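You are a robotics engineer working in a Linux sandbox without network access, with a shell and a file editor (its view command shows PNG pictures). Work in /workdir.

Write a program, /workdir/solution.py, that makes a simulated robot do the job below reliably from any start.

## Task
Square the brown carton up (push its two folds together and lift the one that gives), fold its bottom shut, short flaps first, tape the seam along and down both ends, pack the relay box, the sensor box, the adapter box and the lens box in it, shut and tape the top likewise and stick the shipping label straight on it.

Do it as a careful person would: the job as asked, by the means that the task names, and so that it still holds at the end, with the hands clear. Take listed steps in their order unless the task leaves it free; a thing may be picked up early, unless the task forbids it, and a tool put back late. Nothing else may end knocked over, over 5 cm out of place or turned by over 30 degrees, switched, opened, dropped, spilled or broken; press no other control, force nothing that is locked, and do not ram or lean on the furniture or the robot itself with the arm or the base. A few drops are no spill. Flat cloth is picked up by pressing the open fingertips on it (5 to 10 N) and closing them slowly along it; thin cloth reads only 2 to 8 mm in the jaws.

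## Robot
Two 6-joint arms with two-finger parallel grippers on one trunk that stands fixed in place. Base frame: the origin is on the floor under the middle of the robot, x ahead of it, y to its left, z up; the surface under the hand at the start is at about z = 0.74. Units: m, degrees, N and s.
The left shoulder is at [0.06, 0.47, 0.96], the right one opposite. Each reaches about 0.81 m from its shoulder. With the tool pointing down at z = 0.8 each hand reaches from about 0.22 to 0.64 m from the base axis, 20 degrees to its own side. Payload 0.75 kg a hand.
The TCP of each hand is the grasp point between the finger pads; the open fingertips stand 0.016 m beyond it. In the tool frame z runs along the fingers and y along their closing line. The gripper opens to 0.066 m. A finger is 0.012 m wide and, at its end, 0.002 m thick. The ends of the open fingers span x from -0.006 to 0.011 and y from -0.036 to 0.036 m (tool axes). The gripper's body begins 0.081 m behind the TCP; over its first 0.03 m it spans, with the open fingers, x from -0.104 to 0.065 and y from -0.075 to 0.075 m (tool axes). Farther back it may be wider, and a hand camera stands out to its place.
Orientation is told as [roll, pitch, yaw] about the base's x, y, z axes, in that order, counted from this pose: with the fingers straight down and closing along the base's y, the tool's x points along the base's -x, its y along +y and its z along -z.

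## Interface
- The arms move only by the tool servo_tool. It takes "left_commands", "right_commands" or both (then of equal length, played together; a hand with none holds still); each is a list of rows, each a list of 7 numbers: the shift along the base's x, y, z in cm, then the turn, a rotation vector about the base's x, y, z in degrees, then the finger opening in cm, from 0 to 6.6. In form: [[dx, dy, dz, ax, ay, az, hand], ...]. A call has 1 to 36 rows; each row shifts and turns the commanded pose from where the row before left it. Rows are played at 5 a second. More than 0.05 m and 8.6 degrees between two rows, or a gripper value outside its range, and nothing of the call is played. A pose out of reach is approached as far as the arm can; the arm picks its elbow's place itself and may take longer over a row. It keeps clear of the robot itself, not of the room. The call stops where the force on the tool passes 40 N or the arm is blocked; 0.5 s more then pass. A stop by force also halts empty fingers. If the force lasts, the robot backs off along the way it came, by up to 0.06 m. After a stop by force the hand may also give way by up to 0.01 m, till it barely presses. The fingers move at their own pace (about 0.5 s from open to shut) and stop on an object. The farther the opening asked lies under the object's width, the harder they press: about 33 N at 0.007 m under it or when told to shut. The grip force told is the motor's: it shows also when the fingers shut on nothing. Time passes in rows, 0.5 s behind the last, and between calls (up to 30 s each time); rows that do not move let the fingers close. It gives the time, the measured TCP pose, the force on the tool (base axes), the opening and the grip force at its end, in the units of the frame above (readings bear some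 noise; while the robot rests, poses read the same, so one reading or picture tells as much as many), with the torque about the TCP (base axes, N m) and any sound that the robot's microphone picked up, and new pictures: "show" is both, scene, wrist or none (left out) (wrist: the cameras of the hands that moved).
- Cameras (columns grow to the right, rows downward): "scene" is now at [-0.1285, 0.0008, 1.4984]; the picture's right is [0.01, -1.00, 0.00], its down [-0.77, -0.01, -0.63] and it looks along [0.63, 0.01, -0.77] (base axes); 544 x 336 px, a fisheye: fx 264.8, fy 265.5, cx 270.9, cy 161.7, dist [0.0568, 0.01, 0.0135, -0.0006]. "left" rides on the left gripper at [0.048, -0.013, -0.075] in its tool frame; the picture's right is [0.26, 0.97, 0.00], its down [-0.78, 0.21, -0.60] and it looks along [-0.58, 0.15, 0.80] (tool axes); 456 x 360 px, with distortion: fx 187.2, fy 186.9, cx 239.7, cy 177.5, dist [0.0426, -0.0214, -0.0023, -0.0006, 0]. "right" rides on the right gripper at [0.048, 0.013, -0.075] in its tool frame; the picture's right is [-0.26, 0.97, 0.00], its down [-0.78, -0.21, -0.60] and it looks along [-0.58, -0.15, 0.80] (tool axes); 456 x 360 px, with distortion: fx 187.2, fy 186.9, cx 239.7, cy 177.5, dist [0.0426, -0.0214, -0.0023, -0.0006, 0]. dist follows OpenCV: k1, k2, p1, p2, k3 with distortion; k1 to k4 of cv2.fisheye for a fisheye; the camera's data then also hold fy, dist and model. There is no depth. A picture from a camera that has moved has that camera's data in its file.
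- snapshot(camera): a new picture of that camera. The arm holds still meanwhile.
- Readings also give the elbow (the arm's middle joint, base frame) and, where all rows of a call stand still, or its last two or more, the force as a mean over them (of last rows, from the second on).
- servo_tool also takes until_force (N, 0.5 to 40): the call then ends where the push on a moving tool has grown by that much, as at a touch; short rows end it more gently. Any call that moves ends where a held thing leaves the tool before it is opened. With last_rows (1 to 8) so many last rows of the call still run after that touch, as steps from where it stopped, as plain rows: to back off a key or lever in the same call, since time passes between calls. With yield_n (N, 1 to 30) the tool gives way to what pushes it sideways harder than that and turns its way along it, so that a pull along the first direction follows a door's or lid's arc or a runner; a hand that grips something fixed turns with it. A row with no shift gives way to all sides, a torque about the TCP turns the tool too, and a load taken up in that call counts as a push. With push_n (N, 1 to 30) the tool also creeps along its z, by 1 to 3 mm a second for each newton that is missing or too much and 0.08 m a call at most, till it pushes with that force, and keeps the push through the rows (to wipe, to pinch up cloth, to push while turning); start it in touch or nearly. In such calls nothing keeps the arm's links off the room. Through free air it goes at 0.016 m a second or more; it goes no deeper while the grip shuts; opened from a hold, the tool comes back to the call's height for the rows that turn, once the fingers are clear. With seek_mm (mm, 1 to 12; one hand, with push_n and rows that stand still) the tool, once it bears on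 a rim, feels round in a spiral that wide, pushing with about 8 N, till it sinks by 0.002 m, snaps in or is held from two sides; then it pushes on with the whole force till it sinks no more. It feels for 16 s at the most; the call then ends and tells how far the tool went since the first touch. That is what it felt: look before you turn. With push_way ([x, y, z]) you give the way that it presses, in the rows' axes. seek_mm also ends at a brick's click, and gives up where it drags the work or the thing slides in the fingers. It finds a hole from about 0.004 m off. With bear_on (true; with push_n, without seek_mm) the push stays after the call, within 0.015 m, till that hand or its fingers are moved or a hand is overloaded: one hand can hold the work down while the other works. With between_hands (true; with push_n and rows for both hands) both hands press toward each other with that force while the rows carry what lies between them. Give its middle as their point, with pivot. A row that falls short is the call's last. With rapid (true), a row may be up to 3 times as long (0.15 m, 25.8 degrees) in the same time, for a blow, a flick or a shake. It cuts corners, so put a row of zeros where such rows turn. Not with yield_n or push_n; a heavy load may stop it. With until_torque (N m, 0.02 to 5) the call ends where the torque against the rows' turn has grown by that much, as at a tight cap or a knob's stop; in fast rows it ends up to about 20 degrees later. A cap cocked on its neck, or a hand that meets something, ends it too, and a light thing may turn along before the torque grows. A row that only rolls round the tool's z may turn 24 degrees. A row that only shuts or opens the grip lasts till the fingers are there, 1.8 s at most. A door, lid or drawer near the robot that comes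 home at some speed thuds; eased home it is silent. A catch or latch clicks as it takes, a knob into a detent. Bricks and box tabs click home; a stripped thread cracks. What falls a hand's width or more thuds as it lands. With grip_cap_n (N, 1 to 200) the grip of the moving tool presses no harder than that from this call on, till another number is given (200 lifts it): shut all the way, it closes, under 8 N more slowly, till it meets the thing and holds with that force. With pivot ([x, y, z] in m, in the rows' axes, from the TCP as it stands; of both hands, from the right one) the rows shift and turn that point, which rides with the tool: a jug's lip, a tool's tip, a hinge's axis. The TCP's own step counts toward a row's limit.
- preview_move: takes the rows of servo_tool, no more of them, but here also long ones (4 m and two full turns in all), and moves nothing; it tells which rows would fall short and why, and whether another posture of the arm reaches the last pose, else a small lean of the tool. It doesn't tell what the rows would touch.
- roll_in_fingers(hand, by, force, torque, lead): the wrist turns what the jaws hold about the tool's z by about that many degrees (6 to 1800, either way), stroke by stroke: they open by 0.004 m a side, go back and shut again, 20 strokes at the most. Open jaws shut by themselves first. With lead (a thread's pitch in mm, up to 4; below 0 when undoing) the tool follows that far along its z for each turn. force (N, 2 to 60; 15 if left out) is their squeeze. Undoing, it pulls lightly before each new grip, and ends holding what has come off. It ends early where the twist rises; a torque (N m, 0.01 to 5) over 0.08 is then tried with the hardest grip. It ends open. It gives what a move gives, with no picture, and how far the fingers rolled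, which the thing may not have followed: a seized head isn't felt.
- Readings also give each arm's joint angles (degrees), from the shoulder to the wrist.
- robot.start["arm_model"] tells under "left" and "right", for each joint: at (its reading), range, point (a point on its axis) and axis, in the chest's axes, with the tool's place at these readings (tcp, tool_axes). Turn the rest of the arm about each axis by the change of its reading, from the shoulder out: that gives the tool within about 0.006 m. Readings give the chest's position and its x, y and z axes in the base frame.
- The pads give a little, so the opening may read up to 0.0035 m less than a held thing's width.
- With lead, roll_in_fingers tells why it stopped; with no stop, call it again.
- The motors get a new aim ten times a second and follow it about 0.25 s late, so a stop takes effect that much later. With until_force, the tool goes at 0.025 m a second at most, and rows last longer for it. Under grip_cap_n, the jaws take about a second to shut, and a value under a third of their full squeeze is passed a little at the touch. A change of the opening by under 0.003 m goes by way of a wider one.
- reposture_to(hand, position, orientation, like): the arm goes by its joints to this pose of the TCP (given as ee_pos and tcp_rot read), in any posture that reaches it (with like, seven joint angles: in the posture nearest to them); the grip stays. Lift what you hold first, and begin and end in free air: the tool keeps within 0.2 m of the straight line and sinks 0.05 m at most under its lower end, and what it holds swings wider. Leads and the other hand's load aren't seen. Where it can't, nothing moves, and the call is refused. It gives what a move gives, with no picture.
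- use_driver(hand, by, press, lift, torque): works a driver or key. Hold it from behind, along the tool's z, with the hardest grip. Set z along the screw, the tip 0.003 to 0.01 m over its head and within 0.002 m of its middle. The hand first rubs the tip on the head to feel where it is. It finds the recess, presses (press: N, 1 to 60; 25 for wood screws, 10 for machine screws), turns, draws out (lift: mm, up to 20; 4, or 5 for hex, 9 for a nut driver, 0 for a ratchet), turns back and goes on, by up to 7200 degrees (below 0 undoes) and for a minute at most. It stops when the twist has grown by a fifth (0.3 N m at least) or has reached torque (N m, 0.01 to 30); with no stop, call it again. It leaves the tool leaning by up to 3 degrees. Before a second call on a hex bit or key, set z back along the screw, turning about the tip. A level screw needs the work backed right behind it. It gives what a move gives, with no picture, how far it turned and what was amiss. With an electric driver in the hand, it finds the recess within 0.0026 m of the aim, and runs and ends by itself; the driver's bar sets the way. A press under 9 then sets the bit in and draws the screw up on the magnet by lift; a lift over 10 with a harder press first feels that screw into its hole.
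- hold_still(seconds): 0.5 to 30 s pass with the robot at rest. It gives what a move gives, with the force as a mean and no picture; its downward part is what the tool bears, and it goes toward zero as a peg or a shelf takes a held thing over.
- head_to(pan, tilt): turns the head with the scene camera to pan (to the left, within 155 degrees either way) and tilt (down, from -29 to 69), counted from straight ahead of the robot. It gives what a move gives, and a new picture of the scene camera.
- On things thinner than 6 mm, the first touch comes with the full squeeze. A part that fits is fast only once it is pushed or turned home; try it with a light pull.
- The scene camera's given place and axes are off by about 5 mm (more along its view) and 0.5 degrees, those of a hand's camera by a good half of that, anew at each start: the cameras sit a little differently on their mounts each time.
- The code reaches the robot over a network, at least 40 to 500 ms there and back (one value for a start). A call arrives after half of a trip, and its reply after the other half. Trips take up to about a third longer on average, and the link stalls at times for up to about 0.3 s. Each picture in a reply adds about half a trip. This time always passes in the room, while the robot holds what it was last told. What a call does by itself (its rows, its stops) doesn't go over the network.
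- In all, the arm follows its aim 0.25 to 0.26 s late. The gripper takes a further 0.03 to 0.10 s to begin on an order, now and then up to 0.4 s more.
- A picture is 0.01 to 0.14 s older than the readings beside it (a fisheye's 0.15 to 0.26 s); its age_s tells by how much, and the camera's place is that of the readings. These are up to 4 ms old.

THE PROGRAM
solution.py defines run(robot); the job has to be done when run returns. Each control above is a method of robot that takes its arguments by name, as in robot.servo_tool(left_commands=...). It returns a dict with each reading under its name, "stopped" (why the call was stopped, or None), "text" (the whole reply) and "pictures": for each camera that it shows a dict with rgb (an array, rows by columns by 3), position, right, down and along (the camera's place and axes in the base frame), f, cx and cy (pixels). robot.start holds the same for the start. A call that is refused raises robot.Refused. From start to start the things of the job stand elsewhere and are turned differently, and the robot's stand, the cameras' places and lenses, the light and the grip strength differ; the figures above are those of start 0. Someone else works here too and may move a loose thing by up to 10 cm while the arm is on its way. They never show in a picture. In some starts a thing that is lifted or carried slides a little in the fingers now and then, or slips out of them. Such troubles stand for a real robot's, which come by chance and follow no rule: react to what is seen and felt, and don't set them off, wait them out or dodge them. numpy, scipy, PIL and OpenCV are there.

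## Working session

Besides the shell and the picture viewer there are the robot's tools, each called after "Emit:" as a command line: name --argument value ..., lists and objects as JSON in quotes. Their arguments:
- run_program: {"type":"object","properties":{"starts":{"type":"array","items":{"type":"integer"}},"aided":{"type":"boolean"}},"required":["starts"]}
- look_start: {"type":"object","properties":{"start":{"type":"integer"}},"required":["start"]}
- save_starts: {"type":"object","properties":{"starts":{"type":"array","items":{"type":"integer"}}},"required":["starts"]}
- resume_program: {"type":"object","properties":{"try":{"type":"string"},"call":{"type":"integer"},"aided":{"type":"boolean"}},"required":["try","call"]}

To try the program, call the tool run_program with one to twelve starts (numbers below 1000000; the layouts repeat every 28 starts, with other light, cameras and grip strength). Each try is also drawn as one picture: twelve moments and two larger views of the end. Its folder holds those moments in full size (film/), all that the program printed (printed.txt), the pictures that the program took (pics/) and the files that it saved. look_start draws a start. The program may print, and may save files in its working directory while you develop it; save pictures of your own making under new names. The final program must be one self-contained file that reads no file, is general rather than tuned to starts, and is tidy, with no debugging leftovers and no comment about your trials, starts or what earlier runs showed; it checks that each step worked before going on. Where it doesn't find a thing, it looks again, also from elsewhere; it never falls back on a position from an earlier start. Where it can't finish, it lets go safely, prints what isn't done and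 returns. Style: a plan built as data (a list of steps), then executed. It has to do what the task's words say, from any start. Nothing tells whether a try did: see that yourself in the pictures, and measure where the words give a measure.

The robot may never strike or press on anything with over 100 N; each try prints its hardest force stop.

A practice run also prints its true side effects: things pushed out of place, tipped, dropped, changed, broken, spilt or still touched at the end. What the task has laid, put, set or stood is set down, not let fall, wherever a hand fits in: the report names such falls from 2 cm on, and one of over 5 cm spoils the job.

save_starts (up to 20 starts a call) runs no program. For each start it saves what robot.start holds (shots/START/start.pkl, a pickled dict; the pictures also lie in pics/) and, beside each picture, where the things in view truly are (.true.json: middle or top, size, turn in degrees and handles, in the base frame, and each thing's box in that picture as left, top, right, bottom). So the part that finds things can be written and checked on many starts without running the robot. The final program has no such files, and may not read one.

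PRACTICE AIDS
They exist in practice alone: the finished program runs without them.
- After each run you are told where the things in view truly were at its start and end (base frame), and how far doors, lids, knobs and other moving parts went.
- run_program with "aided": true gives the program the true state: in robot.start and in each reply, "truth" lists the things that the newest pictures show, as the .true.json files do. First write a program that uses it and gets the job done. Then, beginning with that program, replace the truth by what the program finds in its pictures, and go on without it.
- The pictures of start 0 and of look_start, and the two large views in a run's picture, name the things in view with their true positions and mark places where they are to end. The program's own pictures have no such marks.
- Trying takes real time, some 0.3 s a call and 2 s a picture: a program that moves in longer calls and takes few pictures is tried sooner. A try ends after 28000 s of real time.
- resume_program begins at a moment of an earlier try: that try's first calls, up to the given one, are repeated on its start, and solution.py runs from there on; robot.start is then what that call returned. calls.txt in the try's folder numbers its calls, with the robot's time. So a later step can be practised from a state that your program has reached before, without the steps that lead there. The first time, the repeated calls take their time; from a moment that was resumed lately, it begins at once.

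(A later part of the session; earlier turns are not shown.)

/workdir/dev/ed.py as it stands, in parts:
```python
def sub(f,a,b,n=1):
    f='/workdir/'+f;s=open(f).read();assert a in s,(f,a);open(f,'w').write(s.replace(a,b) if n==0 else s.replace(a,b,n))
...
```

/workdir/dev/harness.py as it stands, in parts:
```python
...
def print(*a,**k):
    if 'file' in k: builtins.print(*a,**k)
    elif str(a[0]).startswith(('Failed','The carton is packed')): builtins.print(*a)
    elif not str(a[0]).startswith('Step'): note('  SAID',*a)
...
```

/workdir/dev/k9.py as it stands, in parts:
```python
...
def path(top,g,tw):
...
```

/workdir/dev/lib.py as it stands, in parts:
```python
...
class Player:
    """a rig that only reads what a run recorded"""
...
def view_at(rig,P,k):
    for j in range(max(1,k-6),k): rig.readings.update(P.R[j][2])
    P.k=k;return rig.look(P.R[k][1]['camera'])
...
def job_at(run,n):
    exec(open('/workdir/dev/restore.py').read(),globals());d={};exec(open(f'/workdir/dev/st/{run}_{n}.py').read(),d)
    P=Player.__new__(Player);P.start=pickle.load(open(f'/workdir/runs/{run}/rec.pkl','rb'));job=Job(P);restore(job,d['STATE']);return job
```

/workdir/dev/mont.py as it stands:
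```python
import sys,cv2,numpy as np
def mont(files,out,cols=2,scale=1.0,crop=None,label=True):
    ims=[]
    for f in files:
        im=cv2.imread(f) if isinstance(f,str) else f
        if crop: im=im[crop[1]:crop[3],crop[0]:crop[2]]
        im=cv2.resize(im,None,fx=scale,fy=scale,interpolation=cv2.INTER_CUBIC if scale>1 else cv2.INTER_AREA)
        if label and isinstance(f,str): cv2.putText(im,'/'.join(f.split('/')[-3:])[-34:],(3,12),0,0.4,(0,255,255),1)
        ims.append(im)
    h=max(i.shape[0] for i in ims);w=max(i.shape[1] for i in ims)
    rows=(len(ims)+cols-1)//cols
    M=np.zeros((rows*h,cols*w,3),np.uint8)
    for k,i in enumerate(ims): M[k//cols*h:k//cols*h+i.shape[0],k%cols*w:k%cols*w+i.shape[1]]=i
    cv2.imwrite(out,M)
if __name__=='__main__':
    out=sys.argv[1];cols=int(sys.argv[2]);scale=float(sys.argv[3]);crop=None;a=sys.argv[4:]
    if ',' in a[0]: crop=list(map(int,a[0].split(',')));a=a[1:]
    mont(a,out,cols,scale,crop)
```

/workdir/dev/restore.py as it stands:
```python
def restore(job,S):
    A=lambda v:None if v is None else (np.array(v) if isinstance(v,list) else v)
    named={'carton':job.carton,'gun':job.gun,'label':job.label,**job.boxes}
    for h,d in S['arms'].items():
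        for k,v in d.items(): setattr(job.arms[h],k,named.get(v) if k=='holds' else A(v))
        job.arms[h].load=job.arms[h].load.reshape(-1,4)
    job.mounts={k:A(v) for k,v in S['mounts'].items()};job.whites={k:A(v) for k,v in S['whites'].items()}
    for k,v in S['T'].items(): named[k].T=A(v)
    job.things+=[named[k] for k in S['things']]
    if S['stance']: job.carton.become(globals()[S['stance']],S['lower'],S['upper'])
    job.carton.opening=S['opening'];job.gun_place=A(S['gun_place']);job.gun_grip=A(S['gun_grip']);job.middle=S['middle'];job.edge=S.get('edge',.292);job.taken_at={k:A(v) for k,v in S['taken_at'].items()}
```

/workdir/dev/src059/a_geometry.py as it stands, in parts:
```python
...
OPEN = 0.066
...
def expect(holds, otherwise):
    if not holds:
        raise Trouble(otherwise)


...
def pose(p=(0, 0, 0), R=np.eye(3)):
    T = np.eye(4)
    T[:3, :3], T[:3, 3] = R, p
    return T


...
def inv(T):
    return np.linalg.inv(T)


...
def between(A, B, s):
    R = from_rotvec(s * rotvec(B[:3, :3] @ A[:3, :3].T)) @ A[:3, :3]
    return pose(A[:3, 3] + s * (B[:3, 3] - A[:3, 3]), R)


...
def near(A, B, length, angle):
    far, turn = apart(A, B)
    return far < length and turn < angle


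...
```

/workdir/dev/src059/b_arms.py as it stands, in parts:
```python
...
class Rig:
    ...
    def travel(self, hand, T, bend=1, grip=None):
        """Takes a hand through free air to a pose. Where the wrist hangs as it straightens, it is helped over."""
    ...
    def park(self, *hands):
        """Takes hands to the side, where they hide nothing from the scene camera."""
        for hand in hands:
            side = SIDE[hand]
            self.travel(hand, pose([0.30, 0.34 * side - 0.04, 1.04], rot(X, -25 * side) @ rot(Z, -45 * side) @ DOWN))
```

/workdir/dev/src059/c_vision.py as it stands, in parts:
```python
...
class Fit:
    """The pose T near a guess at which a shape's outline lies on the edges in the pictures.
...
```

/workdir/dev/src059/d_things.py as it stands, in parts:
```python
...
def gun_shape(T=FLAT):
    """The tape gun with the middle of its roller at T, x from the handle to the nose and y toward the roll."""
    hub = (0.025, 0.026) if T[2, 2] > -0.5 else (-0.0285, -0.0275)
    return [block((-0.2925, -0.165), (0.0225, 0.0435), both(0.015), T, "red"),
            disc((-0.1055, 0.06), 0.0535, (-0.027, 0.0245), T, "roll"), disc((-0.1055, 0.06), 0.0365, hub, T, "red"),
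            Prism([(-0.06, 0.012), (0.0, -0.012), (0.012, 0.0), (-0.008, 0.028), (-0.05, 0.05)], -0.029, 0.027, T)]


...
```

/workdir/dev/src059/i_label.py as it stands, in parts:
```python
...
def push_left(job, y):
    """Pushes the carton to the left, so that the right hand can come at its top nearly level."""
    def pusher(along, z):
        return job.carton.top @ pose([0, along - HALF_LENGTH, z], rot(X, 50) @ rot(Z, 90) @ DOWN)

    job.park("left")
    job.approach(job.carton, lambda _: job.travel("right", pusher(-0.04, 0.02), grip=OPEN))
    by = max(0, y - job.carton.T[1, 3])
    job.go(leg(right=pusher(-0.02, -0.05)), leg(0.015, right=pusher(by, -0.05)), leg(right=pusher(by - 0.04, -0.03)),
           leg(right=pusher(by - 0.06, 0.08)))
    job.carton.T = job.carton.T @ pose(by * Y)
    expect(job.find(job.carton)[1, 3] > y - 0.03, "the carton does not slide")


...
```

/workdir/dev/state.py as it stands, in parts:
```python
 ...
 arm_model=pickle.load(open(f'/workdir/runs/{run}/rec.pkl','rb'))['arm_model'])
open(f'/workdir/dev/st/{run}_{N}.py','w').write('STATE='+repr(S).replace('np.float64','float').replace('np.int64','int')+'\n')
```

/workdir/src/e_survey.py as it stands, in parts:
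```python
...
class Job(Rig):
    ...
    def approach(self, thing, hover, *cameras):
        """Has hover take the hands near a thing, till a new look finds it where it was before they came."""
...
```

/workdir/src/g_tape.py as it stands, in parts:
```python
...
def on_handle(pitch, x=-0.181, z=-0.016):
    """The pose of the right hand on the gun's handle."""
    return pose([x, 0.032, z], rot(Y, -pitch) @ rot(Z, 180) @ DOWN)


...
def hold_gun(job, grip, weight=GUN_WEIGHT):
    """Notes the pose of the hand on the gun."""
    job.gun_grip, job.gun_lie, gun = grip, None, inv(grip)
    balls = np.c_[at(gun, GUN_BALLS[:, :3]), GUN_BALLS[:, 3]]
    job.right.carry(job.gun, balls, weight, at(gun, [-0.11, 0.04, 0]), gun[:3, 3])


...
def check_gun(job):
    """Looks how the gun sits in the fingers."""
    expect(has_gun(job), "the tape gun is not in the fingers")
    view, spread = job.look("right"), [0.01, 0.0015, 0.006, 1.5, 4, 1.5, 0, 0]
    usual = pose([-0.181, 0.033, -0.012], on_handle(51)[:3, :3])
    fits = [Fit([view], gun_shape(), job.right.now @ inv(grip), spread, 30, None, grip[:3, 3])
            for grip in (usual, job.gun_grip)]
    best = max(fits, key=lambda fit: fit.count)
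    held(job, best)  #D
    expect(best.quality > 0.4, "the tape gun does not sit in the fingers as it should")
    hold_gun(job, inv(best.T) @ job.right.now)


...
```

Emit:
run_program --starts '[12,40,68]' --aided true

```text
start 12: the program ran to its end; ended at 1114 s after 464 calls; force stops 0; side effects: ship label is still touched; picture: runs/064_start12/film.png
truly, at the start (base frame, m): brown carton middle [0.385, -0.096, 0.742], turned -55.0 degrees; relay box middle [0.464, 0.136, 0.755], turned -4.0 degrees; brown carton inside top [0.348, -0.122, 0.819], turned -55.0 degrees; sensor box middle [0.312, 0.078, 0.756], turned -1.0 degrees; adapter box middle [0.636, -0.066, 0.757], turned -63.0 degrees; lens box middle [0.568, 0.128, 0.762], turned 20.0 degrees; shipping label middle [0.654, -0.202, 0.815], turned -83.0 degrees; brown carton back bottom flap middle [0.398, -0.27, 0.751], turned to 0.0 degrees (shut 90.0, open 0.0); brown carton front bottom flap middle [0.312, -0.147, 0.742], turned to 0.0 degrees (shut 90.0, open 0.0); brown carton back wall middle [0.471, -0.219, 0.751], turned to 178.0 degrees (shut 90.0, open 0.0); brown carton left bottom flap middle [0.298, -0.12, 0.748], turned to 0.0 degrees (shut 90.0, open 0.0); brown carton left wall middle [0.368, -0.072, 0.748], turned to 2.0 degrees (shut 90.0, open 0.0); brown carton back top flap middle [0.544, -0.169, 0.751], turned to 0.0 degrees (shut 90.0, open 0.0); brown carton front top flap middle [0.458, -0.046, 0.742], turned to 0.0 degrees (shut 90.0, open 0.0); brown carton left top flap middle [0.438, -0.023, 0.748], turned to 0.0 degrees (shut 90.0, open 0.0); red tape gun middle [0.496, -0.387, 0.769], turned 4.0 degrees
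truly, at the end (base frame, m): brown carton middle [0.393, 0.107, 0.792], turned -72.0 degrees; shipping label middle [0.31, 0.046, 1.009], turned 18.0 degrees; brown carton back top flap middle [0.281, 0.078, 0.843], turned to 90.2 degrees (shut 90.0, open 0.0); brown carton front top flap middle [0.356, 0.096, 0.843], turned to 90.3 degrees (shut 90.0, open 0.0); brown carton left top flap middle [0.296, 0.151, 0.839], turned to 89.9 degrees (shut 90.0, open 0.0); brown carton back wall middle [0.245, 0.066, 0.792], turned to 87.8 degrees (shut 90.0, open 0.0); brown carton left wall middle [0.286, 0.188, 0.792], turned to 92.2 degrees (shut 90.0, open 0.0)
truly, parts that move: brown carton back bottom flap turns from 90 (shut) to 0 (open) degrees: 0 at the start, 0 to 90.3 on the way, 90 at the end; brown carton front bottom flap turns from 90 (shut) to 0 (open) degrees: 0 at the start, 0 to 90.3 on the way, 90 at the end; brown carton back wall turns from 90 (shut) to 0 (open) degrees: 178 at the start, 45 to 178 on the way, 87.8 at the end; brown carton left bottom flap turns from 90 (shut) to 0 (open) degrees: 0 at the start, 0 to 136.5 on the way, 89.7 at the end; brown carton left wall turns from 90 (shut) to 0 (open) degrees: 2 at the start, 2 to 135 on the way, 92.2 at the end; brown carton back top flap turns from 90 (shut) to 0 (open) degrees: 0 at the start, -58.2 to 90.3 on the way, 90.2 at the end; brown carton front top flap turns from 90 (shut) to 0 (open) degrees: 0 at the start, -61.1 to 90.3 on the way, 90.3 at the end; brown carton left top flap turns from 90 (shut) to 0 (open) degrees: 0 at the start, 0 to 117.7 on the way, 89.9 at the end
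Failed: stick the label on

start 40: the program ran to its end; ended at 1167 s after 469 calls; force stops 0; side effects: none; picture: runs/064_start40/film.png
truly, at the start (base frame, m): brown carton middle [0.385, -0.096, 0.742], turned -55.0 degrees; relay box middle [0.464, 0.136, 0.755], turned -4.0 degrees; brown carton inside top [0.348, -0.122, 0.819], turned -55.0 degrees; sensor box middle [0.312, 0.078, 0.756], turned -1.0 degrees; adapter box middle [0.636, -0.066, 0.757], turned -63.0 degrees; lens box middle [0.568, 0.128, 0.762], turned 20.0 degrees; shipping label middle [0.654, -0.202, 0.815], turned -83.0 degrees; brown carton back bottom flap middle [0.398, -0.27, 0.751], turned to 0.0 degrees (shut 90.0, open 0.0); brown carton back wall middle [0.471, -0.219, 0.751], turned to 178.0 degrees (shut 90.0, open 0.0); brown carton front bottom flap middle [0.312, -0.147, 0.742], turned to 0.0 degrees (shut 90.0, open 0.0); brown carton left bottom flap middle [0.298, -0.12, 0.748], turned to 0.0 degrees (shut 90.0, open 0.0); brown carton left top flap middle [0.438, -0.023, 0.748], turned to 0.0 degrees (shut 90.0, open 0.0); brown carton left wall middle [0.368, -0.072, 0.748], turned to 2.0 degrees (shut 90.0, open 0.0); brown carton front top flap middle [0.458, -0.046, 0.742], turned to 0.0 degrees (shut 90.0, open 0.0); brown carton back top flap middle [0.544, -0.169, 0.751], turned to 0.0 degrees (shut 90.0, open 0.0); red tape gun middle [0.496, -0.387, 0.769], turned 4.0 degrees
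truly, at the end (base frame, m): brown carton middle [0.387, 0.107, 0.792], turned -72.0 degrees; shipping label middle [0.292, 0.059, 0.845], turned 19.0 degrees; brown carton left top flap middle [0.29, 0.15, 0.839], turned to 90.0 degrees (shut 90.0, open 0.0); brown carton back top flap middle [0.276, 0.076, 0.843], turned to 90.3 degrees (shut 90.0, open 0.0); brown carton front top flap middle [0.351, 0.095, 0.843], turned to 90.2 degrees (shut 90.0, open 0.0); brown carton left wall middle [0.28, 0.186, 0.792], turned to 92.0 degrees (shut 90.0, open 0.0); brown carton back wall middle [0.24, 0.063, 0.792], turned to 88.0 degrees (shut 90.0, open 0.0); brown carton right top flap middle [0.336, 0.02, 0.839], turned to 90.0 degrees (shut 90.0, open 0.0); brown carton right wall middle [0.347, -0.016, 0.792], turned to 92.0 degrees (shut 90.0, open 0.0); red tape gun middle [0.495, -0.389, 0.769], turned 0.0 degrees
truly, parts that move: brown carton back bottom flap turns from 90 (shut) to 0 (open) degrees: 0 at the start, -0.4 to 90.3 on the way, 90 at the end; brown carton back wall turns from 90 (shut) to 0 (open) degrees: 178 at the start, 45 to 178 on the way, 88 at the end; brown carton front bottom flap turns from 90 (shut) to 0 (open) degrees: 0 at the start, 0 to 90.3 on the way, 90 at the end; brown carton left bottom flap turns from 90 (shut) to 0 (open) degrees: 0 at the start, 0 to 138.1 on the way, 89.7 at the end; brown carton left top flap turns from 90 (shut) to 0 (open) degrees: 0 at the start, 0 to 119.5 on the way, 90 at the end; brown carton left wall turns from 90 (shut) to 0 (open) degrees: 2 at the start, 2 to 135 on the way, 92 at the end; brown carton front top flap turns from 90 (shut) to 0 (open) degrees: 0 at the start, -63.5 to 90.3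 on the way, 90.2 at the end; brown carton back top flap turns from 90 (shut) to 0 (open) degrees: 0 at the start, -61.4 to 90.3 on the way, 90.3 at the end
The carton is packed, taped and labelled.

start 68: the program ran to its end; ended at 900 s after 414 calls; force stops 0; side effects: ship carton back top is still touched; ship carton front top is still touched; ship gun is still touched; picture: runs/064_start68/film.png
truly, at the start (base frame, m): brown carton middle [0.385, -0.096, 0.742], turned -55.0 degrees; relay box middle [0.464, 0.136, 0.755], turned -4.0 degrees; brown carton inside top [0.348, -0.122, 0.819], turned -55.0 degrees; sensor box middle [0.312, 0.078, 0.756], turned -1.0 degrees; adapter box middle [0.636, -0.066, 0.757], turned -63.0 degrees; lens box middle [0.568, 0.128, 0.762], turned 20.0 degrees; shipping label middle [0.654, -0.202, 0.815], turned -83.0 degrees; brown carton left bottom flap middle [0.298, -0.12, 0.748], turned to 0.0 degrees (shut 90.0, open 0.0); brown carton front bottom flap middle [0.312, -0.147, 0.742], turned to 0.0 degrees (shut 90.0, open 0.0); brown carton left wall middle [0.368, -0.072, 0.748], turned to 2.0 degrees (shut 90.0, open 0.0); brown carton back bottom flap middle [0.398, -0.27, 0.751], turned to 0.0 degrees (shut 90.0, open 0.0); brown carton left top flap middle [0.438, -0.023, 0.748], turned to 0.0 degrees (shut 90.0, open 0.0); brown carton back wall middle [0.471, -0.219, 0.751], turned to 178.0 degrees (shut 90.0, open 0.0); brown carton front top flap middle [0.458, -0.046, 0.742], turned to 0.0 degrees (shut 90.0, open 0.0); brown carton back top flap middle [0.544, -0.169, 0.751], turned to 0.0 degrees (shut 90.0, open 0.0); red tape gun middle [0.496, -0.387, 0.769], turned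 4.0 degrees
truly, at the end (base frame, m): brown carton middle [0.439, -0.049, 0.792], turned -73.0 degrees; relay box middle [0.392, -0.024, 0.762], turned -74.0 degrees; brown carton inside top [0.365, -0.072, 0.748], turned -73.0 degrees; sensor box middle [0.321, -0.036, 0.763], turned 106.0 degrees; adapter box middle [0.348, -0.132, 0.764], turned -71.0 degrees; lens box middle [0.408, -0.115, 0.77], turned -73.0 degrees; shipping label middle [0.654, -0.202, 0.815], turned -83.0 degrees; brown carton left top flap middle [0.343, -0.004, 0.839], turned to 90.0 degrees (shut 90.0, open 0.0); brown carton left wall middle [0.332, 0.033, 0.792], turned to 92.0 degrees (shut 90.0, open 0.0); brown carton back top flap middle [0.327, -0.078, 0.843], turned to 90.2 degrees (shut 90.0, open 0.0); brown carton front top flap middle [0.402, -0.06, 0.843], turned to 90.3 degrees (shut 90.0, open 0.0); brown carton left bottom flap middle [0.343, -0.004, 0.745], turned to 89.7 degrees (shut 90.0, open 0.0); brown carton back wall middle [0.29, -0.09, 0.792], turned to 88.0 degrees (shut 90.0, open 0.0); brown carton back bottom flap middle [0.327, -0.078, 0.742], turned to 90.0 degrees (shut 90.0, open 0.0); brown carton front bottom flap middle [0.402, -0.06, 0.742], turned to 90.0 degrees (shut 90.0, open 0.0); brown carton right top flap middle [0.386, -0.134, 0.839], turned to 90.0 degrees (shut 90.0, open 0.0)
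truly, parts that move: brown carton left bottom flap turns from 90 (shut) to 0 (open) degrees: 0 at the start, 0 to 135.8 on the way, 89.7 at the end; brown carton front bottom flap turns from 90 (shut) to 0 (open) degrees: 0 at the start, 0 to 90.3 on the way, 90 at the end; brown carton left wall turns from 90 (shut) to 0 (open) degrees: 2 at the start, 2 to 135 on the way, 92 at the end; brown carton back bottom flap turns from 90 (shut) to 0 (open) degrees: 0 at the start, -0.7 to 90.3 on the way, 90 at the end; brown carton left top flap turns from 90 (shut) to 0 (open) degrees: 0 at the start, 0 to 119.5 on the way, 90 at the end; brown carton back wall turns from 90 (shut) to 0 (open) degrees: 178 at the start, 45 to 178 on the way, 88 at the end; brown carton front top flap turns from 90 (shut) to 0 (open) degrees: 0 at the start, -62.3 to 90.3 on the way, 90.3 at the end; brown carton back top flap turns from 90 (shut) to 0 (open) degrees: 0 at the start, -63.5 to 90.3 on the way, 90.2 at the end
Failed: tape the top seam from the other end
```

```bash
cd /workdir; for s in 12 40 68; do echo "=== $s"; grep -n "TROUBLE\|IK\|resync\|  !\|look again\|MOVED\|REGRIP\|NOT \|SAID\|SET STR" runs/064_start$s/log.txt | cut -c1-190 | tail -32; done
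```

```text
=== 12
82:#144   ! ['heard: rip, rip']
85:#148   ! ['heard: snap']
110:#198   ! ['heard: rip, rip']
112:#203   ! ['heard: snap']
156:#273 look again for adapter box
201:#352   ! ['heard: rip, rip']
203:#357   ! ['heard: snap']
218:#383 IK right 0.0 [ 58.  12. 134.  81.  11. -26.]
231:#408   ! ['heard: rip, rip']
233:#413   ! ['heard: snap']
245:#431 look again for label
255:#445 look again for carton
258:#450 TROUBLE the carton is not to be seen as it should be
259:#450   SAID Trouble: the carton is not to be seen as it should be.
261:#453 look again for carton
265:#457 TROUBLE the carton is not to be seen as it should be
266:#457   SAID Trouble: the carton is not to be seen as it should be.
268:#459 look again for carton
271:#463 TROUBLE the carton is not to be seen as it should be
272:#463   SAID Trouble: the carton is not to be seen as it should be.
=== 40
72:#122   ! ['heard: rip, rip']
74:#126   ! ['heard: snap']
100:#176   ! ['heard: rip, rip']
103:#180   ! ['heard: snap']
151:#257 look again for adapter box
196:#336   ! ['heard: rip, rip']
198:#341   ! ['heard: snap']
225:#391   ! ['heard: rip, rip']
227:#395   ! ['heard: snap']
236:#412 look again for carton
248:#429 look again for carton
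251:#434 TROUBLE the carton is not to be seen as it should be
252:#434   SAID Trouble: the carton is not to be seen as it should be.
254:#437 look again for carton
258:#444 look again for carton
265:#461 look again for carton
=== 68
3:#9 IK travel left 0.009 [ 78.  68.   8. -35. 101.  -4.]
4:#10 resync left [0.021 1.441] [ 78.  65.  19. -34.  96.  -1.] [ 78.  68.   8. -35. 101.  -4.]
71:#126   ! ['heard: rip, rip']
73:#130   ! ['heard: snap']
99:#181   ! ['heard: rip, rip']
101:#185   ! ['heard: snap']
147:#262 look again for adapter box
191:#342   ! ['heard: rip, rip']
193:#347   ! ['heard: snap']
218:#393 TROUBLE the tape gun does not sit in the fingers as it should
219:#393   SAID Trouble: the tape gun does not sit in the fingers as it should.
222:#398 TROUBLE the tape gun does not sit in the fingers as it should
223:#398   SAID Trouble: the tape gun does not sit in the fingers as it should.
226:#403 TROUBLE the tape gun does not sit in the fingers as it should
227:#403   SAID Trouble: the tape gun does not sit in the fingers as it should.
230:#406 TROUBLE the tape gun does not sit in the fingers as it should
231:#406   SAID Trouble: the tape gun does not sit in the fingers as it should.
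232:#408 resync right [0.016 2.243] [   8.   17.   74.   -1.   82. -172.] [   8.   18.   75.   -1.   82. -172.]
234:#410 TROUBLE the tape gun does not sit in the fingers as it should
235:#410   SAID Trouble: the tape gun does not sit in the fingers as it should.
238:#413 TROUBLE the tape gun does not sit in the fingers as it should
239:#413   SAID Trouble: the tape gun does not sit in the fingers as it should.
```

```bash
cd /workdir && sed -n 234,272p runs/064_start12/log.txt | cut -c1-140; echo; grep -n "held\|light\|eased" runs/064_start68/log.txt | cut -c1-130; ls runs/064_start12/pics/*scene.png | tail -8; ls runs/064_start68/pics/*right.png | tail -12
```

```text
#416   held [-180.   33.  -13.] g50 tw-0.6 q0.68 gap21.9 [-2.  1. -1.]
#421   see tape gun (634.4 -448.6 769.0 y-0.8) q0.95 n90 err [-0. -2.] -1
#422   see carton (364.9 -69.5 740.0 y15.9) q0.97 n139 err [-2.  1.] -0 bt:90 bw:88 ft:90 lb:90 lt:90 lw:92 rt:90 rw:92
#423   tape [34, 34, 34, 34, 33, 33, 33, 33, 32, 32, 32, 32, 32, 32, 32] 0.41
#424   trim right [-2.2 -1.2  4.5]
#425   tape [24, 25, 24, 24, 21] 0.55
#425 == make room for the label t=998 01:44:21
#428   see carton (365.0 -69.6 740.0 y15.9) q0.96 n138 err [-2.  1.] -0 bb:90 bt:90 bw:88 fb:90 ft:90 rb:90 rt:90 rw:92
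#430   see carton (318.6 85.4 740.0 y17.7) q0.64 n83 err [-1.  1.] -0 bb:90 bt:90 bw:88 fb:90 ft:90 lt:90 rb:90 rt:90 rw:92
#430 == take the label t=1011 01:44:41
#431   see label (542.8 -289.1 815.0 y-22.8) q0.40 n33 err [-111.  -87.] -30
#431 look again for label
#432   trim left [2.4 0.2 4.2]
#435   see label (652.0 -203.2 815.0 y6.4) q1.00 n77 err [-2. -1.] -1
#435   label way (20, 15) 0.01
#437   see label (652.1 -203.2 815.0 y6.4) q1.00 n77 err [-2. -1.] -1
#437   label way (20, 15) 0.01
#441   left behind 0.0 0 0.0
#441 == stick the label on t=1034 01:45:16
#442   see carton (318.6 85.5 740.0 y17.6) q0.64 n86 err [-1.  1.] -0 bt:90 ft:90 lt:90 lw:92 rt:90 rw:92
#445   see carton (318.9 84.8 740.0 y17.3) q0.56 n61 err [-1.  1.] -1 bb:90 bt:90 bw:88 ft:90 lb:90 lt:90 lw:92 rt:90 rw:92
#445 look again for carton
#448   see carton (318.6 85.9 740.0 y17.5) q0.49 n59 err [-1.  2.] -1 bb:90 bt:90 bw:88 fb:90 ft:90 lt:90 rb:90 rt:90 rw:92
#450   see carton (317.6 90.7 740.0 y17.8) q0.52 n94  bt:90 bw:88 ft:90 lt:90 lw:92 rt:90 rw:92
#450 TROUBLE the carton is not to be seen as it should be
#450   SAID Trouble: the carton is not to be seen as it should be.
#453   see carton (318.7 85.2 740.0 y16.7) q0.53 n69  bt:90 bw:88 ft:90 lt:90 lw:92 rt:90 rw:92
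#453 look again for carton
#455   see carton (318.4 85.7 740.0 y17.6) q0.55 n73  bt:90 bw:88 ft:90 lt:90 lw:92 rt:90 rw:92
#456   trim left [-2.   2.7 -3.7]
#457   see carton (318.6 87.1 740.0 y17.8) q0.60 n95  bt:90 bw:88 ft:90 lt:90 lw:92 rt:90 rw:92
#457 TROUBLE the carton is not to be seen as it should be
#457   SAID Trouble: the carton is not to be seen as it should be.
#459   see carton (318.4 85.5 740.0 y17.8) q0.57 n74  bt:90 bw:88 ft:90 lt:90 lw:92 rt:90 rw:92
#459 look again for carton
#461   see carton (318.4 85.7 740.0 y17.7) q0.56 n74  bt:90 bw:88 ft:90 lt:90 lw:92 rt:90 rw:92
#463   see carton (319.5 86.3 740.0 y17.7) q0.58 n93  bt:90 bw:88 ft:90 lt:90 lw:92 rt:90 rw:92
#463 TROUBLE the carton is not to be seen as it should be
#463   SAID Trouble: the carton is not to be seen as it should be.

63:#113   light gap 0.0224 26.4
64:#114   eased 0.0225 11.0
65:#117   held [-182.   33.   -9.] g51 tw-0.3 q0.68 gap21.7 [-1. -1. -2.]
67:#121   held [-181.   34.  -11.] g51 tw0.3 q0.67 gap21.7 [-1.  1.  2.]
70:#125   held [-184.   35.  -11.] g52 tw-0.8 q0.69 gap21.7 [-2.  4. -0.]
74:#133   held [-184.   33.   -9.] g51 tw0.0 q0.69 gap21.7 [-1. -2. -2.]
91:#166   light gap 0.0218 19.6
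92:#167   eased 0.0218 13.2
93:#170   held [-182.   33.  -14.] g49 tw-0.3 q0.63 gap21.7 [-0. -1. -2.]
95:#176   held [-182.   34.  -16.] g49 tw0.2 q0.70 gap21.7 [-1.  1.  3.]
98:#180   held [-181.   35.  -16.] g50 tw-0.7 q0.67 gap21.7 [-2.  4.  0.]
102:#188   held [-183.   33.  -14.] g49 tw0.2 q0.66 gap21.7 [-2. -1. -2.]
183:#329   light gap 0.0218 19.8
184:#330   eased 0.0218 13.5
185:#333   held [-178.   33.  -14.] g50 tw-0.3 q0.65 gap21.8 [-1. -1. -1.]
187:#337   held [-182.   34.  -11.] g53 tw0.3 q0.72 gap21.7 [-1.  0.  2.]
190:#341   held [-182.   34.  -11.] g53 tw-1.2 q0.69 gap21.7 [-2.  3. -0.]
194:#350   held [-184.   33.  -10.] g52 tw0.1 q0.69 gap21.7 [-1. -1. -1.]
212:#383   light gap 0.0218 19.6
213:#384   eased 0.022 13.3
214:#387   held [-180.   33.  -13.] g51 tw-0.2 q0.68 gap21.8 [-1. -1. -1.]
217:#393   held [-180.   34.  -16.] g46 tw0.4 q0.07 gap22.4 None
221:#398   held [-181.   35.  -19.] g45 tw-0.7 q0.08 gap22.4 None
225:#403   held [-182.   35.  -19.] g44 tw-1.9 q0.10 gap22.4 None
229:#406   held [-198.   33.   -8.] g60 tw0.2 q0.28 gap21.7 None
233:#410   held [-208.   33.   -5.] g58 tw1.7 q0.25 gap21.7 None
237:#413   held [-213.   33.   -5.] g56 tw1.3 q0.30 gap21.8 None
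runs/064_start12/pics/467_scene.png
runs/064_start12/pics/468_scene.png
runs/064_start12/pics/471_scene.png
runs/064_start12/pics/474_scene.png
runs/064_start12/pics/479_scene.png
runs/064_start12/pics/481_scene.png
runs/064_start12/pics/485_scene.png
runs/064_start12/pics/487_scene.png
runs/064_start68/pics/358_right.png
runs/064_start68/pics/362_right.png
runs/064_start68/pics/366_right.png
runs/064_start68/pics/375_right.png
runs/064_start68/pics/385_right.png
runs/064_start68/pics/413_right.png
runs/064_start68/pics/419_right.png
runs/064_start68/pics/424_right.png
runs/064_start68/pics/429_right.png
runs/064_start68/pics/432_right.png
runs/064_start68/pics/436_right.png
runs/064_start68/pics/439_right.png
```

```bash
cd /workdir && sed -n 212,218p runs/064_start68/log.txt | cut -c1-150; sed -n 385,395p runs/064_start68/calls.txt; python3 dev/mont.py /tmp/m.png 3 0.9 runs/064_start68/pics/{362,413,419,424,432,439}_right.png runs/064_start12/pics/{468,474}_scene.png runs/064_start68/pics/41[5-7]_scene.png
```

```text
#383   light gap 0.0218 19.6
#384   eased 0.022 13.3
#387   held [-180.   33.  -13.] g51 tw-0.2 q0.68 gap21.8 [-1. -1. -1.]
#388 route right 8 0 0.036 [0.073 0.058]
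#390   see carton (367.4 -69.3 740.0 y18.3) q0.95 n120 err [0. 3.] -1 bb:90 bt:90 bw:88 ft:90 lb:90 lt:90 lw:92 rt:90
#393   held [-180.   34.  -16.] g46 tw0.4 q0.07 gap22.4 None
#393 TROUBLE the tape gun does not sit in the fingers as it should
385 854.6 s servo_tool
386 856.0 s servo_tool
387 856.0 s snapshot
388 858.9 s servo_tool
389 865.0 s servo_tool
390 865.0 s snapshot
391 867.5 s servo_tool
392 869.1 s servo_tool
393 869.1 s snapshot
394 871.3 s servo_tool
395 872.7 s servo_tool
```

View /tmp/m.png

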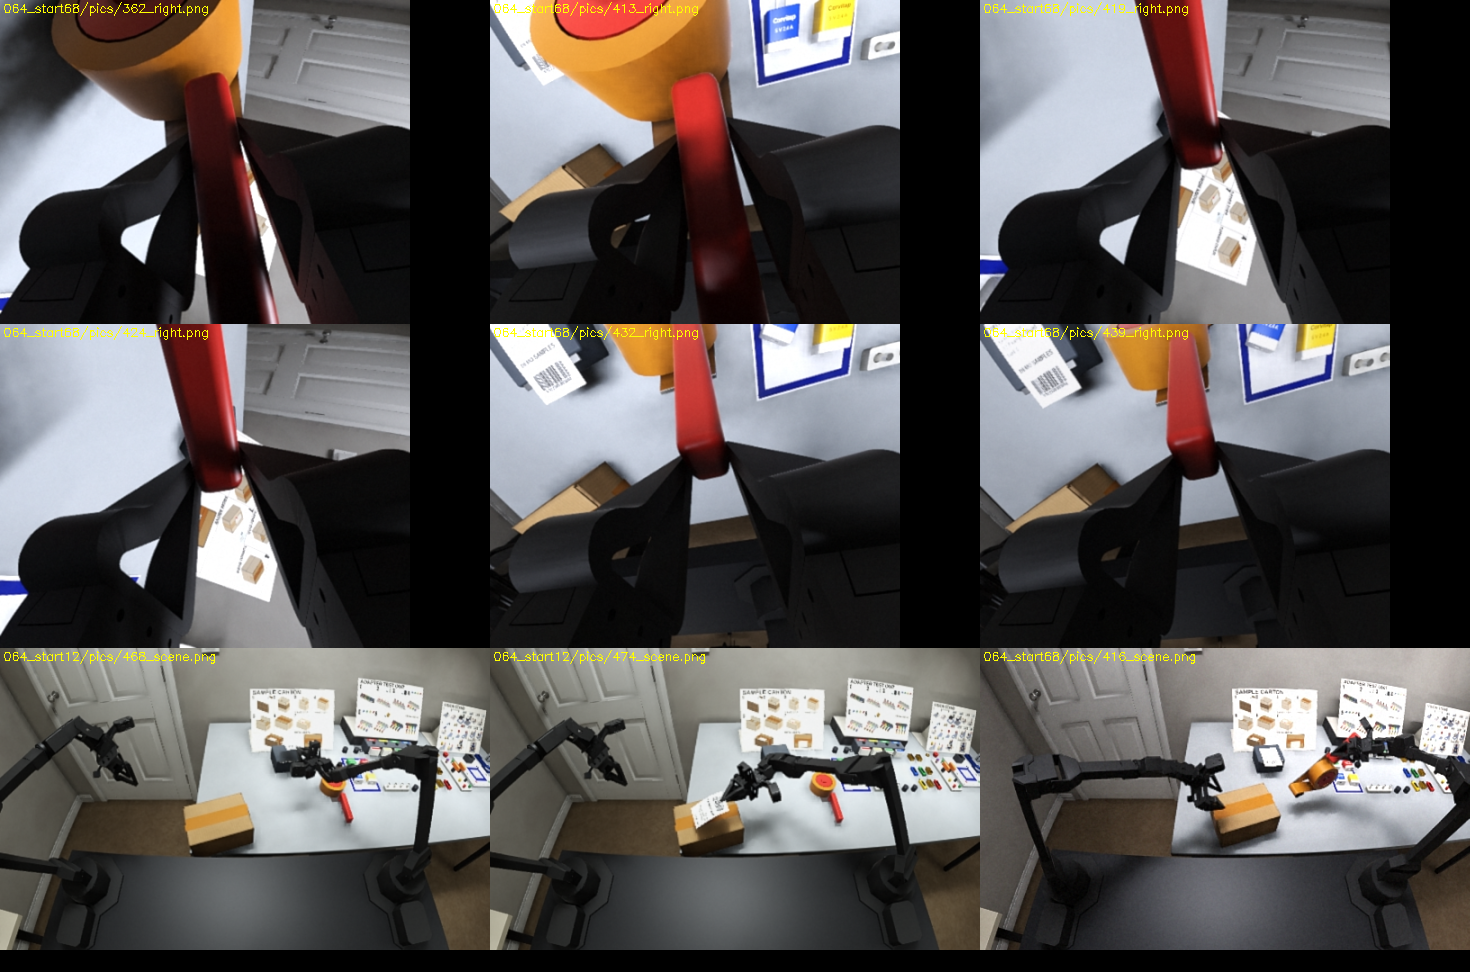

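```bash
cd /workdir && python3 dev/state.py 064_start68 393 >/dev/null && cat > /tmp/t6.py <<'E'
import sys;sys.path.insert(0,'/workdir/dev')
from lib import *
job=job_at('064_start68',393);P=Player('064_start68');job.robot=P
for k in range(386,414):
    n,kw,r=P.R[k]
    if n!='snapshot': print(k,n,len(kw.get('right_commands',[])),r['right_finger_gap'],r['right_gripper_force'],r['right_wrist_force'],[l for l in r['text'].split('\n') if l.startswith('heard')]);continue
    v=view_at(job,P,k);t0=time.time()
    spread=[0.01, 0.0015, 0.006, 1.5, 4, 1.5, 0, 0] if 0 else [0.02, 0.0015, 0.006, 1.5, 10, 1.5, 0, 0]
    fits=[Fit([v],gun_shape(),job.right.now@inv(on_handle(g,x,-.008)),spread,30 if kw['camera']=='right' else 6,None,on_handle(g,x)[:3,3]) for x in(-.18,-.215,-.25,-.28) for g in(35,50,65,80,95)]
    fits.sort(key=lambda f:-f.count*f.quality)
    o=[]
    for f in fits[:3]:
        K=inv(f.T)@job.right.now;o.append(((K[:3,3]*1000).round().tolist(),round(np.degrees(np.arctan2(K[0,2],K[0,0]))),round(f.quality,2),f.count))
    print(k,kw['camera'],o,'nose',fits[0].T[:3,3].round(3),'elev',round(np.degrees(np.arcsin(-fits[0].T[2,0]))),round(time.time()-t0,1))
E
python3 /tmp/t6.py | sed 's/np.float64//g'
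```

```text
386 servo_tool 4 0.0218 32.5 [0.0, 1.2, -12.0] []
387 right [([-207.0, 31.0, -14.0], 99, (0.83), 1198), ([-211.0, 31.0, -14.0], 99, (0.77), 897), ([-180.0, 33.0, -13.0], 51, (0.68), 283)] nose [ 0.539 -0.436  0.775] elev 88 4.3
388 servo_tool 0 0.0218 32.8 [0.9, 1.1, -10.6] []
389 servo_tool 27 0.0218 32.4 [2.2, -0.2, 2.4] []
390 scene [([-178.0, 32.0, -17.0], 52, (0.55), 76), ([-179.0, 32.0, -16.0], 51, (0.54), 75), ([-180.0, 32.0, -16.0], 49, (0.54), 74)] nose [ 0.425 -0.253  0.863] elev 50 1.0
391 servo_tool 0 0.0218 33.1 [0.3, 0.6, 1.3] []
392 servo_tool 5 0.0224 32.6 [6.3, -1.7, 8.8] []
393 right [([-270.0, 35.0, -9.0], 78, (0.57), 353), ([-271.0, 35.0, -9.0], 78, (0.56), 352), ([-271.0, 35.0, -9.0], 78, (0.56), 350)] nose [ 0.525 -0.107  0.806] elev 22 4.8
394 servo_tool 5 0.0218 33.1 [-1.1, 1.7, -12.7] []
395 servo_tool 4 0.0218 32.3 [-0.1, -1.3, -12.0] []
396 scene [([-286.0, 32.0, -16.0], 24, (0.78), 125), ([-189.0, 32.0, -18.0], 50, (0.27), 34), ([-189.0, 32.0, -18.0], 50, (0.26), 33)] nose [ 0.292 -0.259  0.803] elev 45 0.9
397 servo_tool 5 0.0224 32.8 [4.6, -2.8, 9.7] []
398 right [([-275.0, 35.0, -7.0], 65, (0.55), 257), ([-272.0, 35.0, -10.0], 78, (0.4), 198), ([-272.0, 35.0, -10.0], 78, (0.4), 196)] nose [ 0.467 -0.105  0.798] elev 24 4.5
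399 servo_tool 5 0.0218 33.1 [-0.7, 1.2, -11.5] []
400 servo_tool 4 0.0218 33.3 [0.8, -0.9, -11.9] []
401 scene [([-286.0, 32.0, -14.0], 24, (0.78), 121), ([-193.0, 32.0, -15.0], 49, (0.28), 35), ([-198.0, 32.0, -18.0], 54, (0.27), 33)] nose [ 0.288 -0.253  0.805] elev 44 0.9
402 servo_tool 5 0.0224 32.7 [7.0, -2.7, 9.7] []
403 right [([-272.0, 35.0, -10.0], 67, (0.57), 310), ([-271.0, 35.0, -8.0], 78, (0.39), 185), ([-271.0, 35.0, -8.0], 78, (0.4), 184)] nose [ 0.472 -0.107  0.799] elev 24 4.5
404 servo_tool 5 0.0218 33.3 [-0.4, 1.9, -11.6] []
405 servo_tool 28 0.0217 33.0 [-17.5, -2.6, -8.8] []
406 right [([-281.0, 32.0, -8.0], 63, (0.86), 253), ([-281.0, 32.0, -8.0], 63, (0.86), 251), ([-281.0, 32.0, -8.0], 63, (0.85), 251)] nose [ 0.686 -0.443  0.762] elev 57 4.0
407 servo_tool 5 0.0217 33.1 [-19.3, -2.4, -14.9] []
408 servo_tool 3 0.0218 33.2 [12.2, 1.8, 7.0] []
409 reposture_to 0 0.0217 32.9 [6.2, 0.1, 2.0] []
410 right [([-281.0, 33.0, -9.0], 73, (0.75), 392), ([-281.0, 32.0, -8.0], 72, (0.77), 287), ([-280.0, 33.0, -10.0], 76, (0.62), 320)] nose [ 0.652 -0.446  0.757] elev 66 4.0
411 servo_tool 6 0.0217 33.3 [-18.5, -2.7, -14.9] []
412 servo_tool 3 0.0218 32.9 [15.4, 3.1, 5.8] []
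413 right [([-281.0, 32.0, -7.0], 70, (0.82), 287), ([-280.0, 32.0, -8.0], 70, (0.81), 287), ([-281.0, 32.0, -7.0], 70, (0.8), 283)] nose [ 0.662 -0.447  0.759] elev 63 4.2
```

```bash
cd /workdir && python3 - <<'E'
import sys;sys.path.insert(0,'dev')
from ed import *
f='src/g_tape.py'
sub(f,'''    """Looks how the gun sits in the fingers."""
''','''    """Looks how the gun sits in the fingers. If that is not seen, it is taken to have slid to its handle's end."""
''')
sub(f,'''    usual = pose([-0.181, 0.033, -0.012], on_handle(51)[:3, :3])
    fits = [Fit([view], gun_shape(), job.right.now @ inv(grip), spread, 30, None, grip[:3, 3])
            for grip in (usual, job.gun_grip)]
''','''    usual = pose([-0.181, 0.033, -0.012], on_handle(51)[:3, :3])
    shares = (0, 1) if near(usual, job.gun_grip, 0.04, 180) else (0, 0.3, 0.5, 0.75, 1)
    fits = [Fit([view], gun_shape(), job.right.now @ inv(grip), spread, 30, None, grip[:3, 3])
            for grip in (between(usual, job.gun_grip, share) for share in shares)]
''')
sub(f,'''    expect(best.quality > 0.4, "the tape gun does not sit in the fingers as it should")
    hold_gun(job, inv(best.T) @ job.right.now)
''','''    hold_gun(job, inv(best.T) @ job.right.now if best.quality > 0.4 else on_handle(60, -0.278, -0.008))
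    expect(best.quality > 0.4, "the tape gun does not sit in the fingers as it should")
''')
sub('src/i_label.py','''    job.park("left")
    job.approach(job.carton, lambda _: job.travel("right", pusher(-0.04, 0.02), grip=OPEN))
''','''    y = min(y, job.edge - 0.14)
    job.park("left")
    job.approach(job.carton, lambda _: job.travel("right", pusher(-0.04, 0.02), grip=OPEN))
''')
E
sh dev/make.sh && timeout 550 python3 dev/dry.py 12 2>&1 | cut -c1-170 | tail -12; grep -n "==" runs/064_start68/log.txt | head -5; cat dev/gun_exp.py | head -40
cat > /tmp/t7.py <<'E'
import sys;sys.path.insert(0,'/workdir/dev')
from lib import *
import lib
def held(job,fit):
    K=inv(fit.T)@job.right.now;print('  held',(K[:3,3]*1000).round(),'g%.0f'%(np.degrees(np.arctan2(K[0,2],K[0,0]))),'q%.2f'%fit.quality,fit.count)
lib.held=held
job=job_at('064_start68',393);P=Player('064_start68');job.robot=P
for k in (387,393,406,410,413):
    view_at(job,P,k);hold_gun(job,on_handle(60,-.278,-.008))
    try: check_gun(job)
    except Trouble as t: print(t)
E
python3 /tmp/t7.py
```

```text
#237 route right 8 0 0.036 [0.073 0.058]
#255 == make room for the label t=803 01:55:51
#258 == take the label t=814 01:55:51
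#258   label way (20, 15) 0.01
#259   label way (20, 15) 0.01
#262   left behind 1 1 0
#262 == stick the label on t=824 01:55:53
#265 label (311.6 39.6 896.0 y107.0) 1 twist 0.0 None None
#270 == look at the label t=849 01:55:53
#271 label on (0.0 0.0 0.0 y0.0) 1
#271 == clear the hands t=854 01:55:53
#272 END t=856 01:55:53
1:#0 == calibrate the arms and cameras t=0 01:14:26
8:#29 == find the things t=65 01:16:18
17:#37 == make room for the carton t=65 01:16:54
28:#55 == square the carton up t=109 01:17:57
46:#81 == stand it bottom up t=165 01:19:50
def experiment(job):
    job.gun_lie=None;job.label_turn=None;job.wait(.5)
    if not .017<job.right.gap<.028: job.right.carry();back_off(job)
    else: hold_gun(job,job.gun_grip);note('still held')
    def rec(tag):
        for _ in range(2):
            try: ready_gun(job);note('RECOVERED',tag);return True
            except Trouble as e: note('TROUBLE',tag,e);back_off(job)
    if not rec('edge'): return
    # lay it on its back: stand on edge, regrip from the other side, lay down
    stand_gun_on_edge(job)
    if not rec('edge2'): return
    stand_gun_on_edge(job);P=find_gun(job);note('lie edge?',job.gun_lie is ON_EDGE,REC[0].truth.get('red tape gun'))
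    H=lambda b:P@ON_EDGE@inv(ON_BACK)@on_handle(48)@pose(-b*Z)
    job.travel('right',H(.08),grip=OPEN);job.go(leg(.015,right=H(0)),leg(rows=5,right_grip=0));hold_gun(job,inv(ON_BACK)@on_handle(50));job.lift(.1,'right')
    R=lambda a,up=0:shifted(on_its_nose(level(.42,-.19,65,.769),a),up*Z)
    job.travel('right',R(47,.1));job.go(leg(right=R(46,.02)),leg(.006,right=R(46)));job.right.weight/=2;job.go(*[leg(right=R(a)) for a in np.linspace(46,0,8)[1:]]);job.right.carry();job.go(leg(rows=3,right_grip=.045),leg(right=R(0,.1)))
    if not rec('back'): return
    job.travel("right", job.carton.top @ gun_over(-0.19, 0.02, 40) @ job.gun_grip);job.go(leg(right=job.carton.top @ gun_over(-0.17, -0.02, 52) @ job.gun_grip))
    job.right.carry();job.go(leg(rows=4,right_grip=OPEN));back_off(job)
    if not rec('drop'): return
    put_gun_back(job)
PLAN=[('x',experiment)];FIRST=LAST='x'
def attempt(job,step,*a): step(job,*a);return True
  held [-180.   33.  -13.] g51 q0.68 285
  held [-273.   35.   -7.] g65 q0.52 214
  held [-281.   32.   -8.] g63 q0.85 250
  held [-281.   33.   -8.] g72 q0.61 218
  held [-277.   33.   -8.] g69 q0.69 280
```

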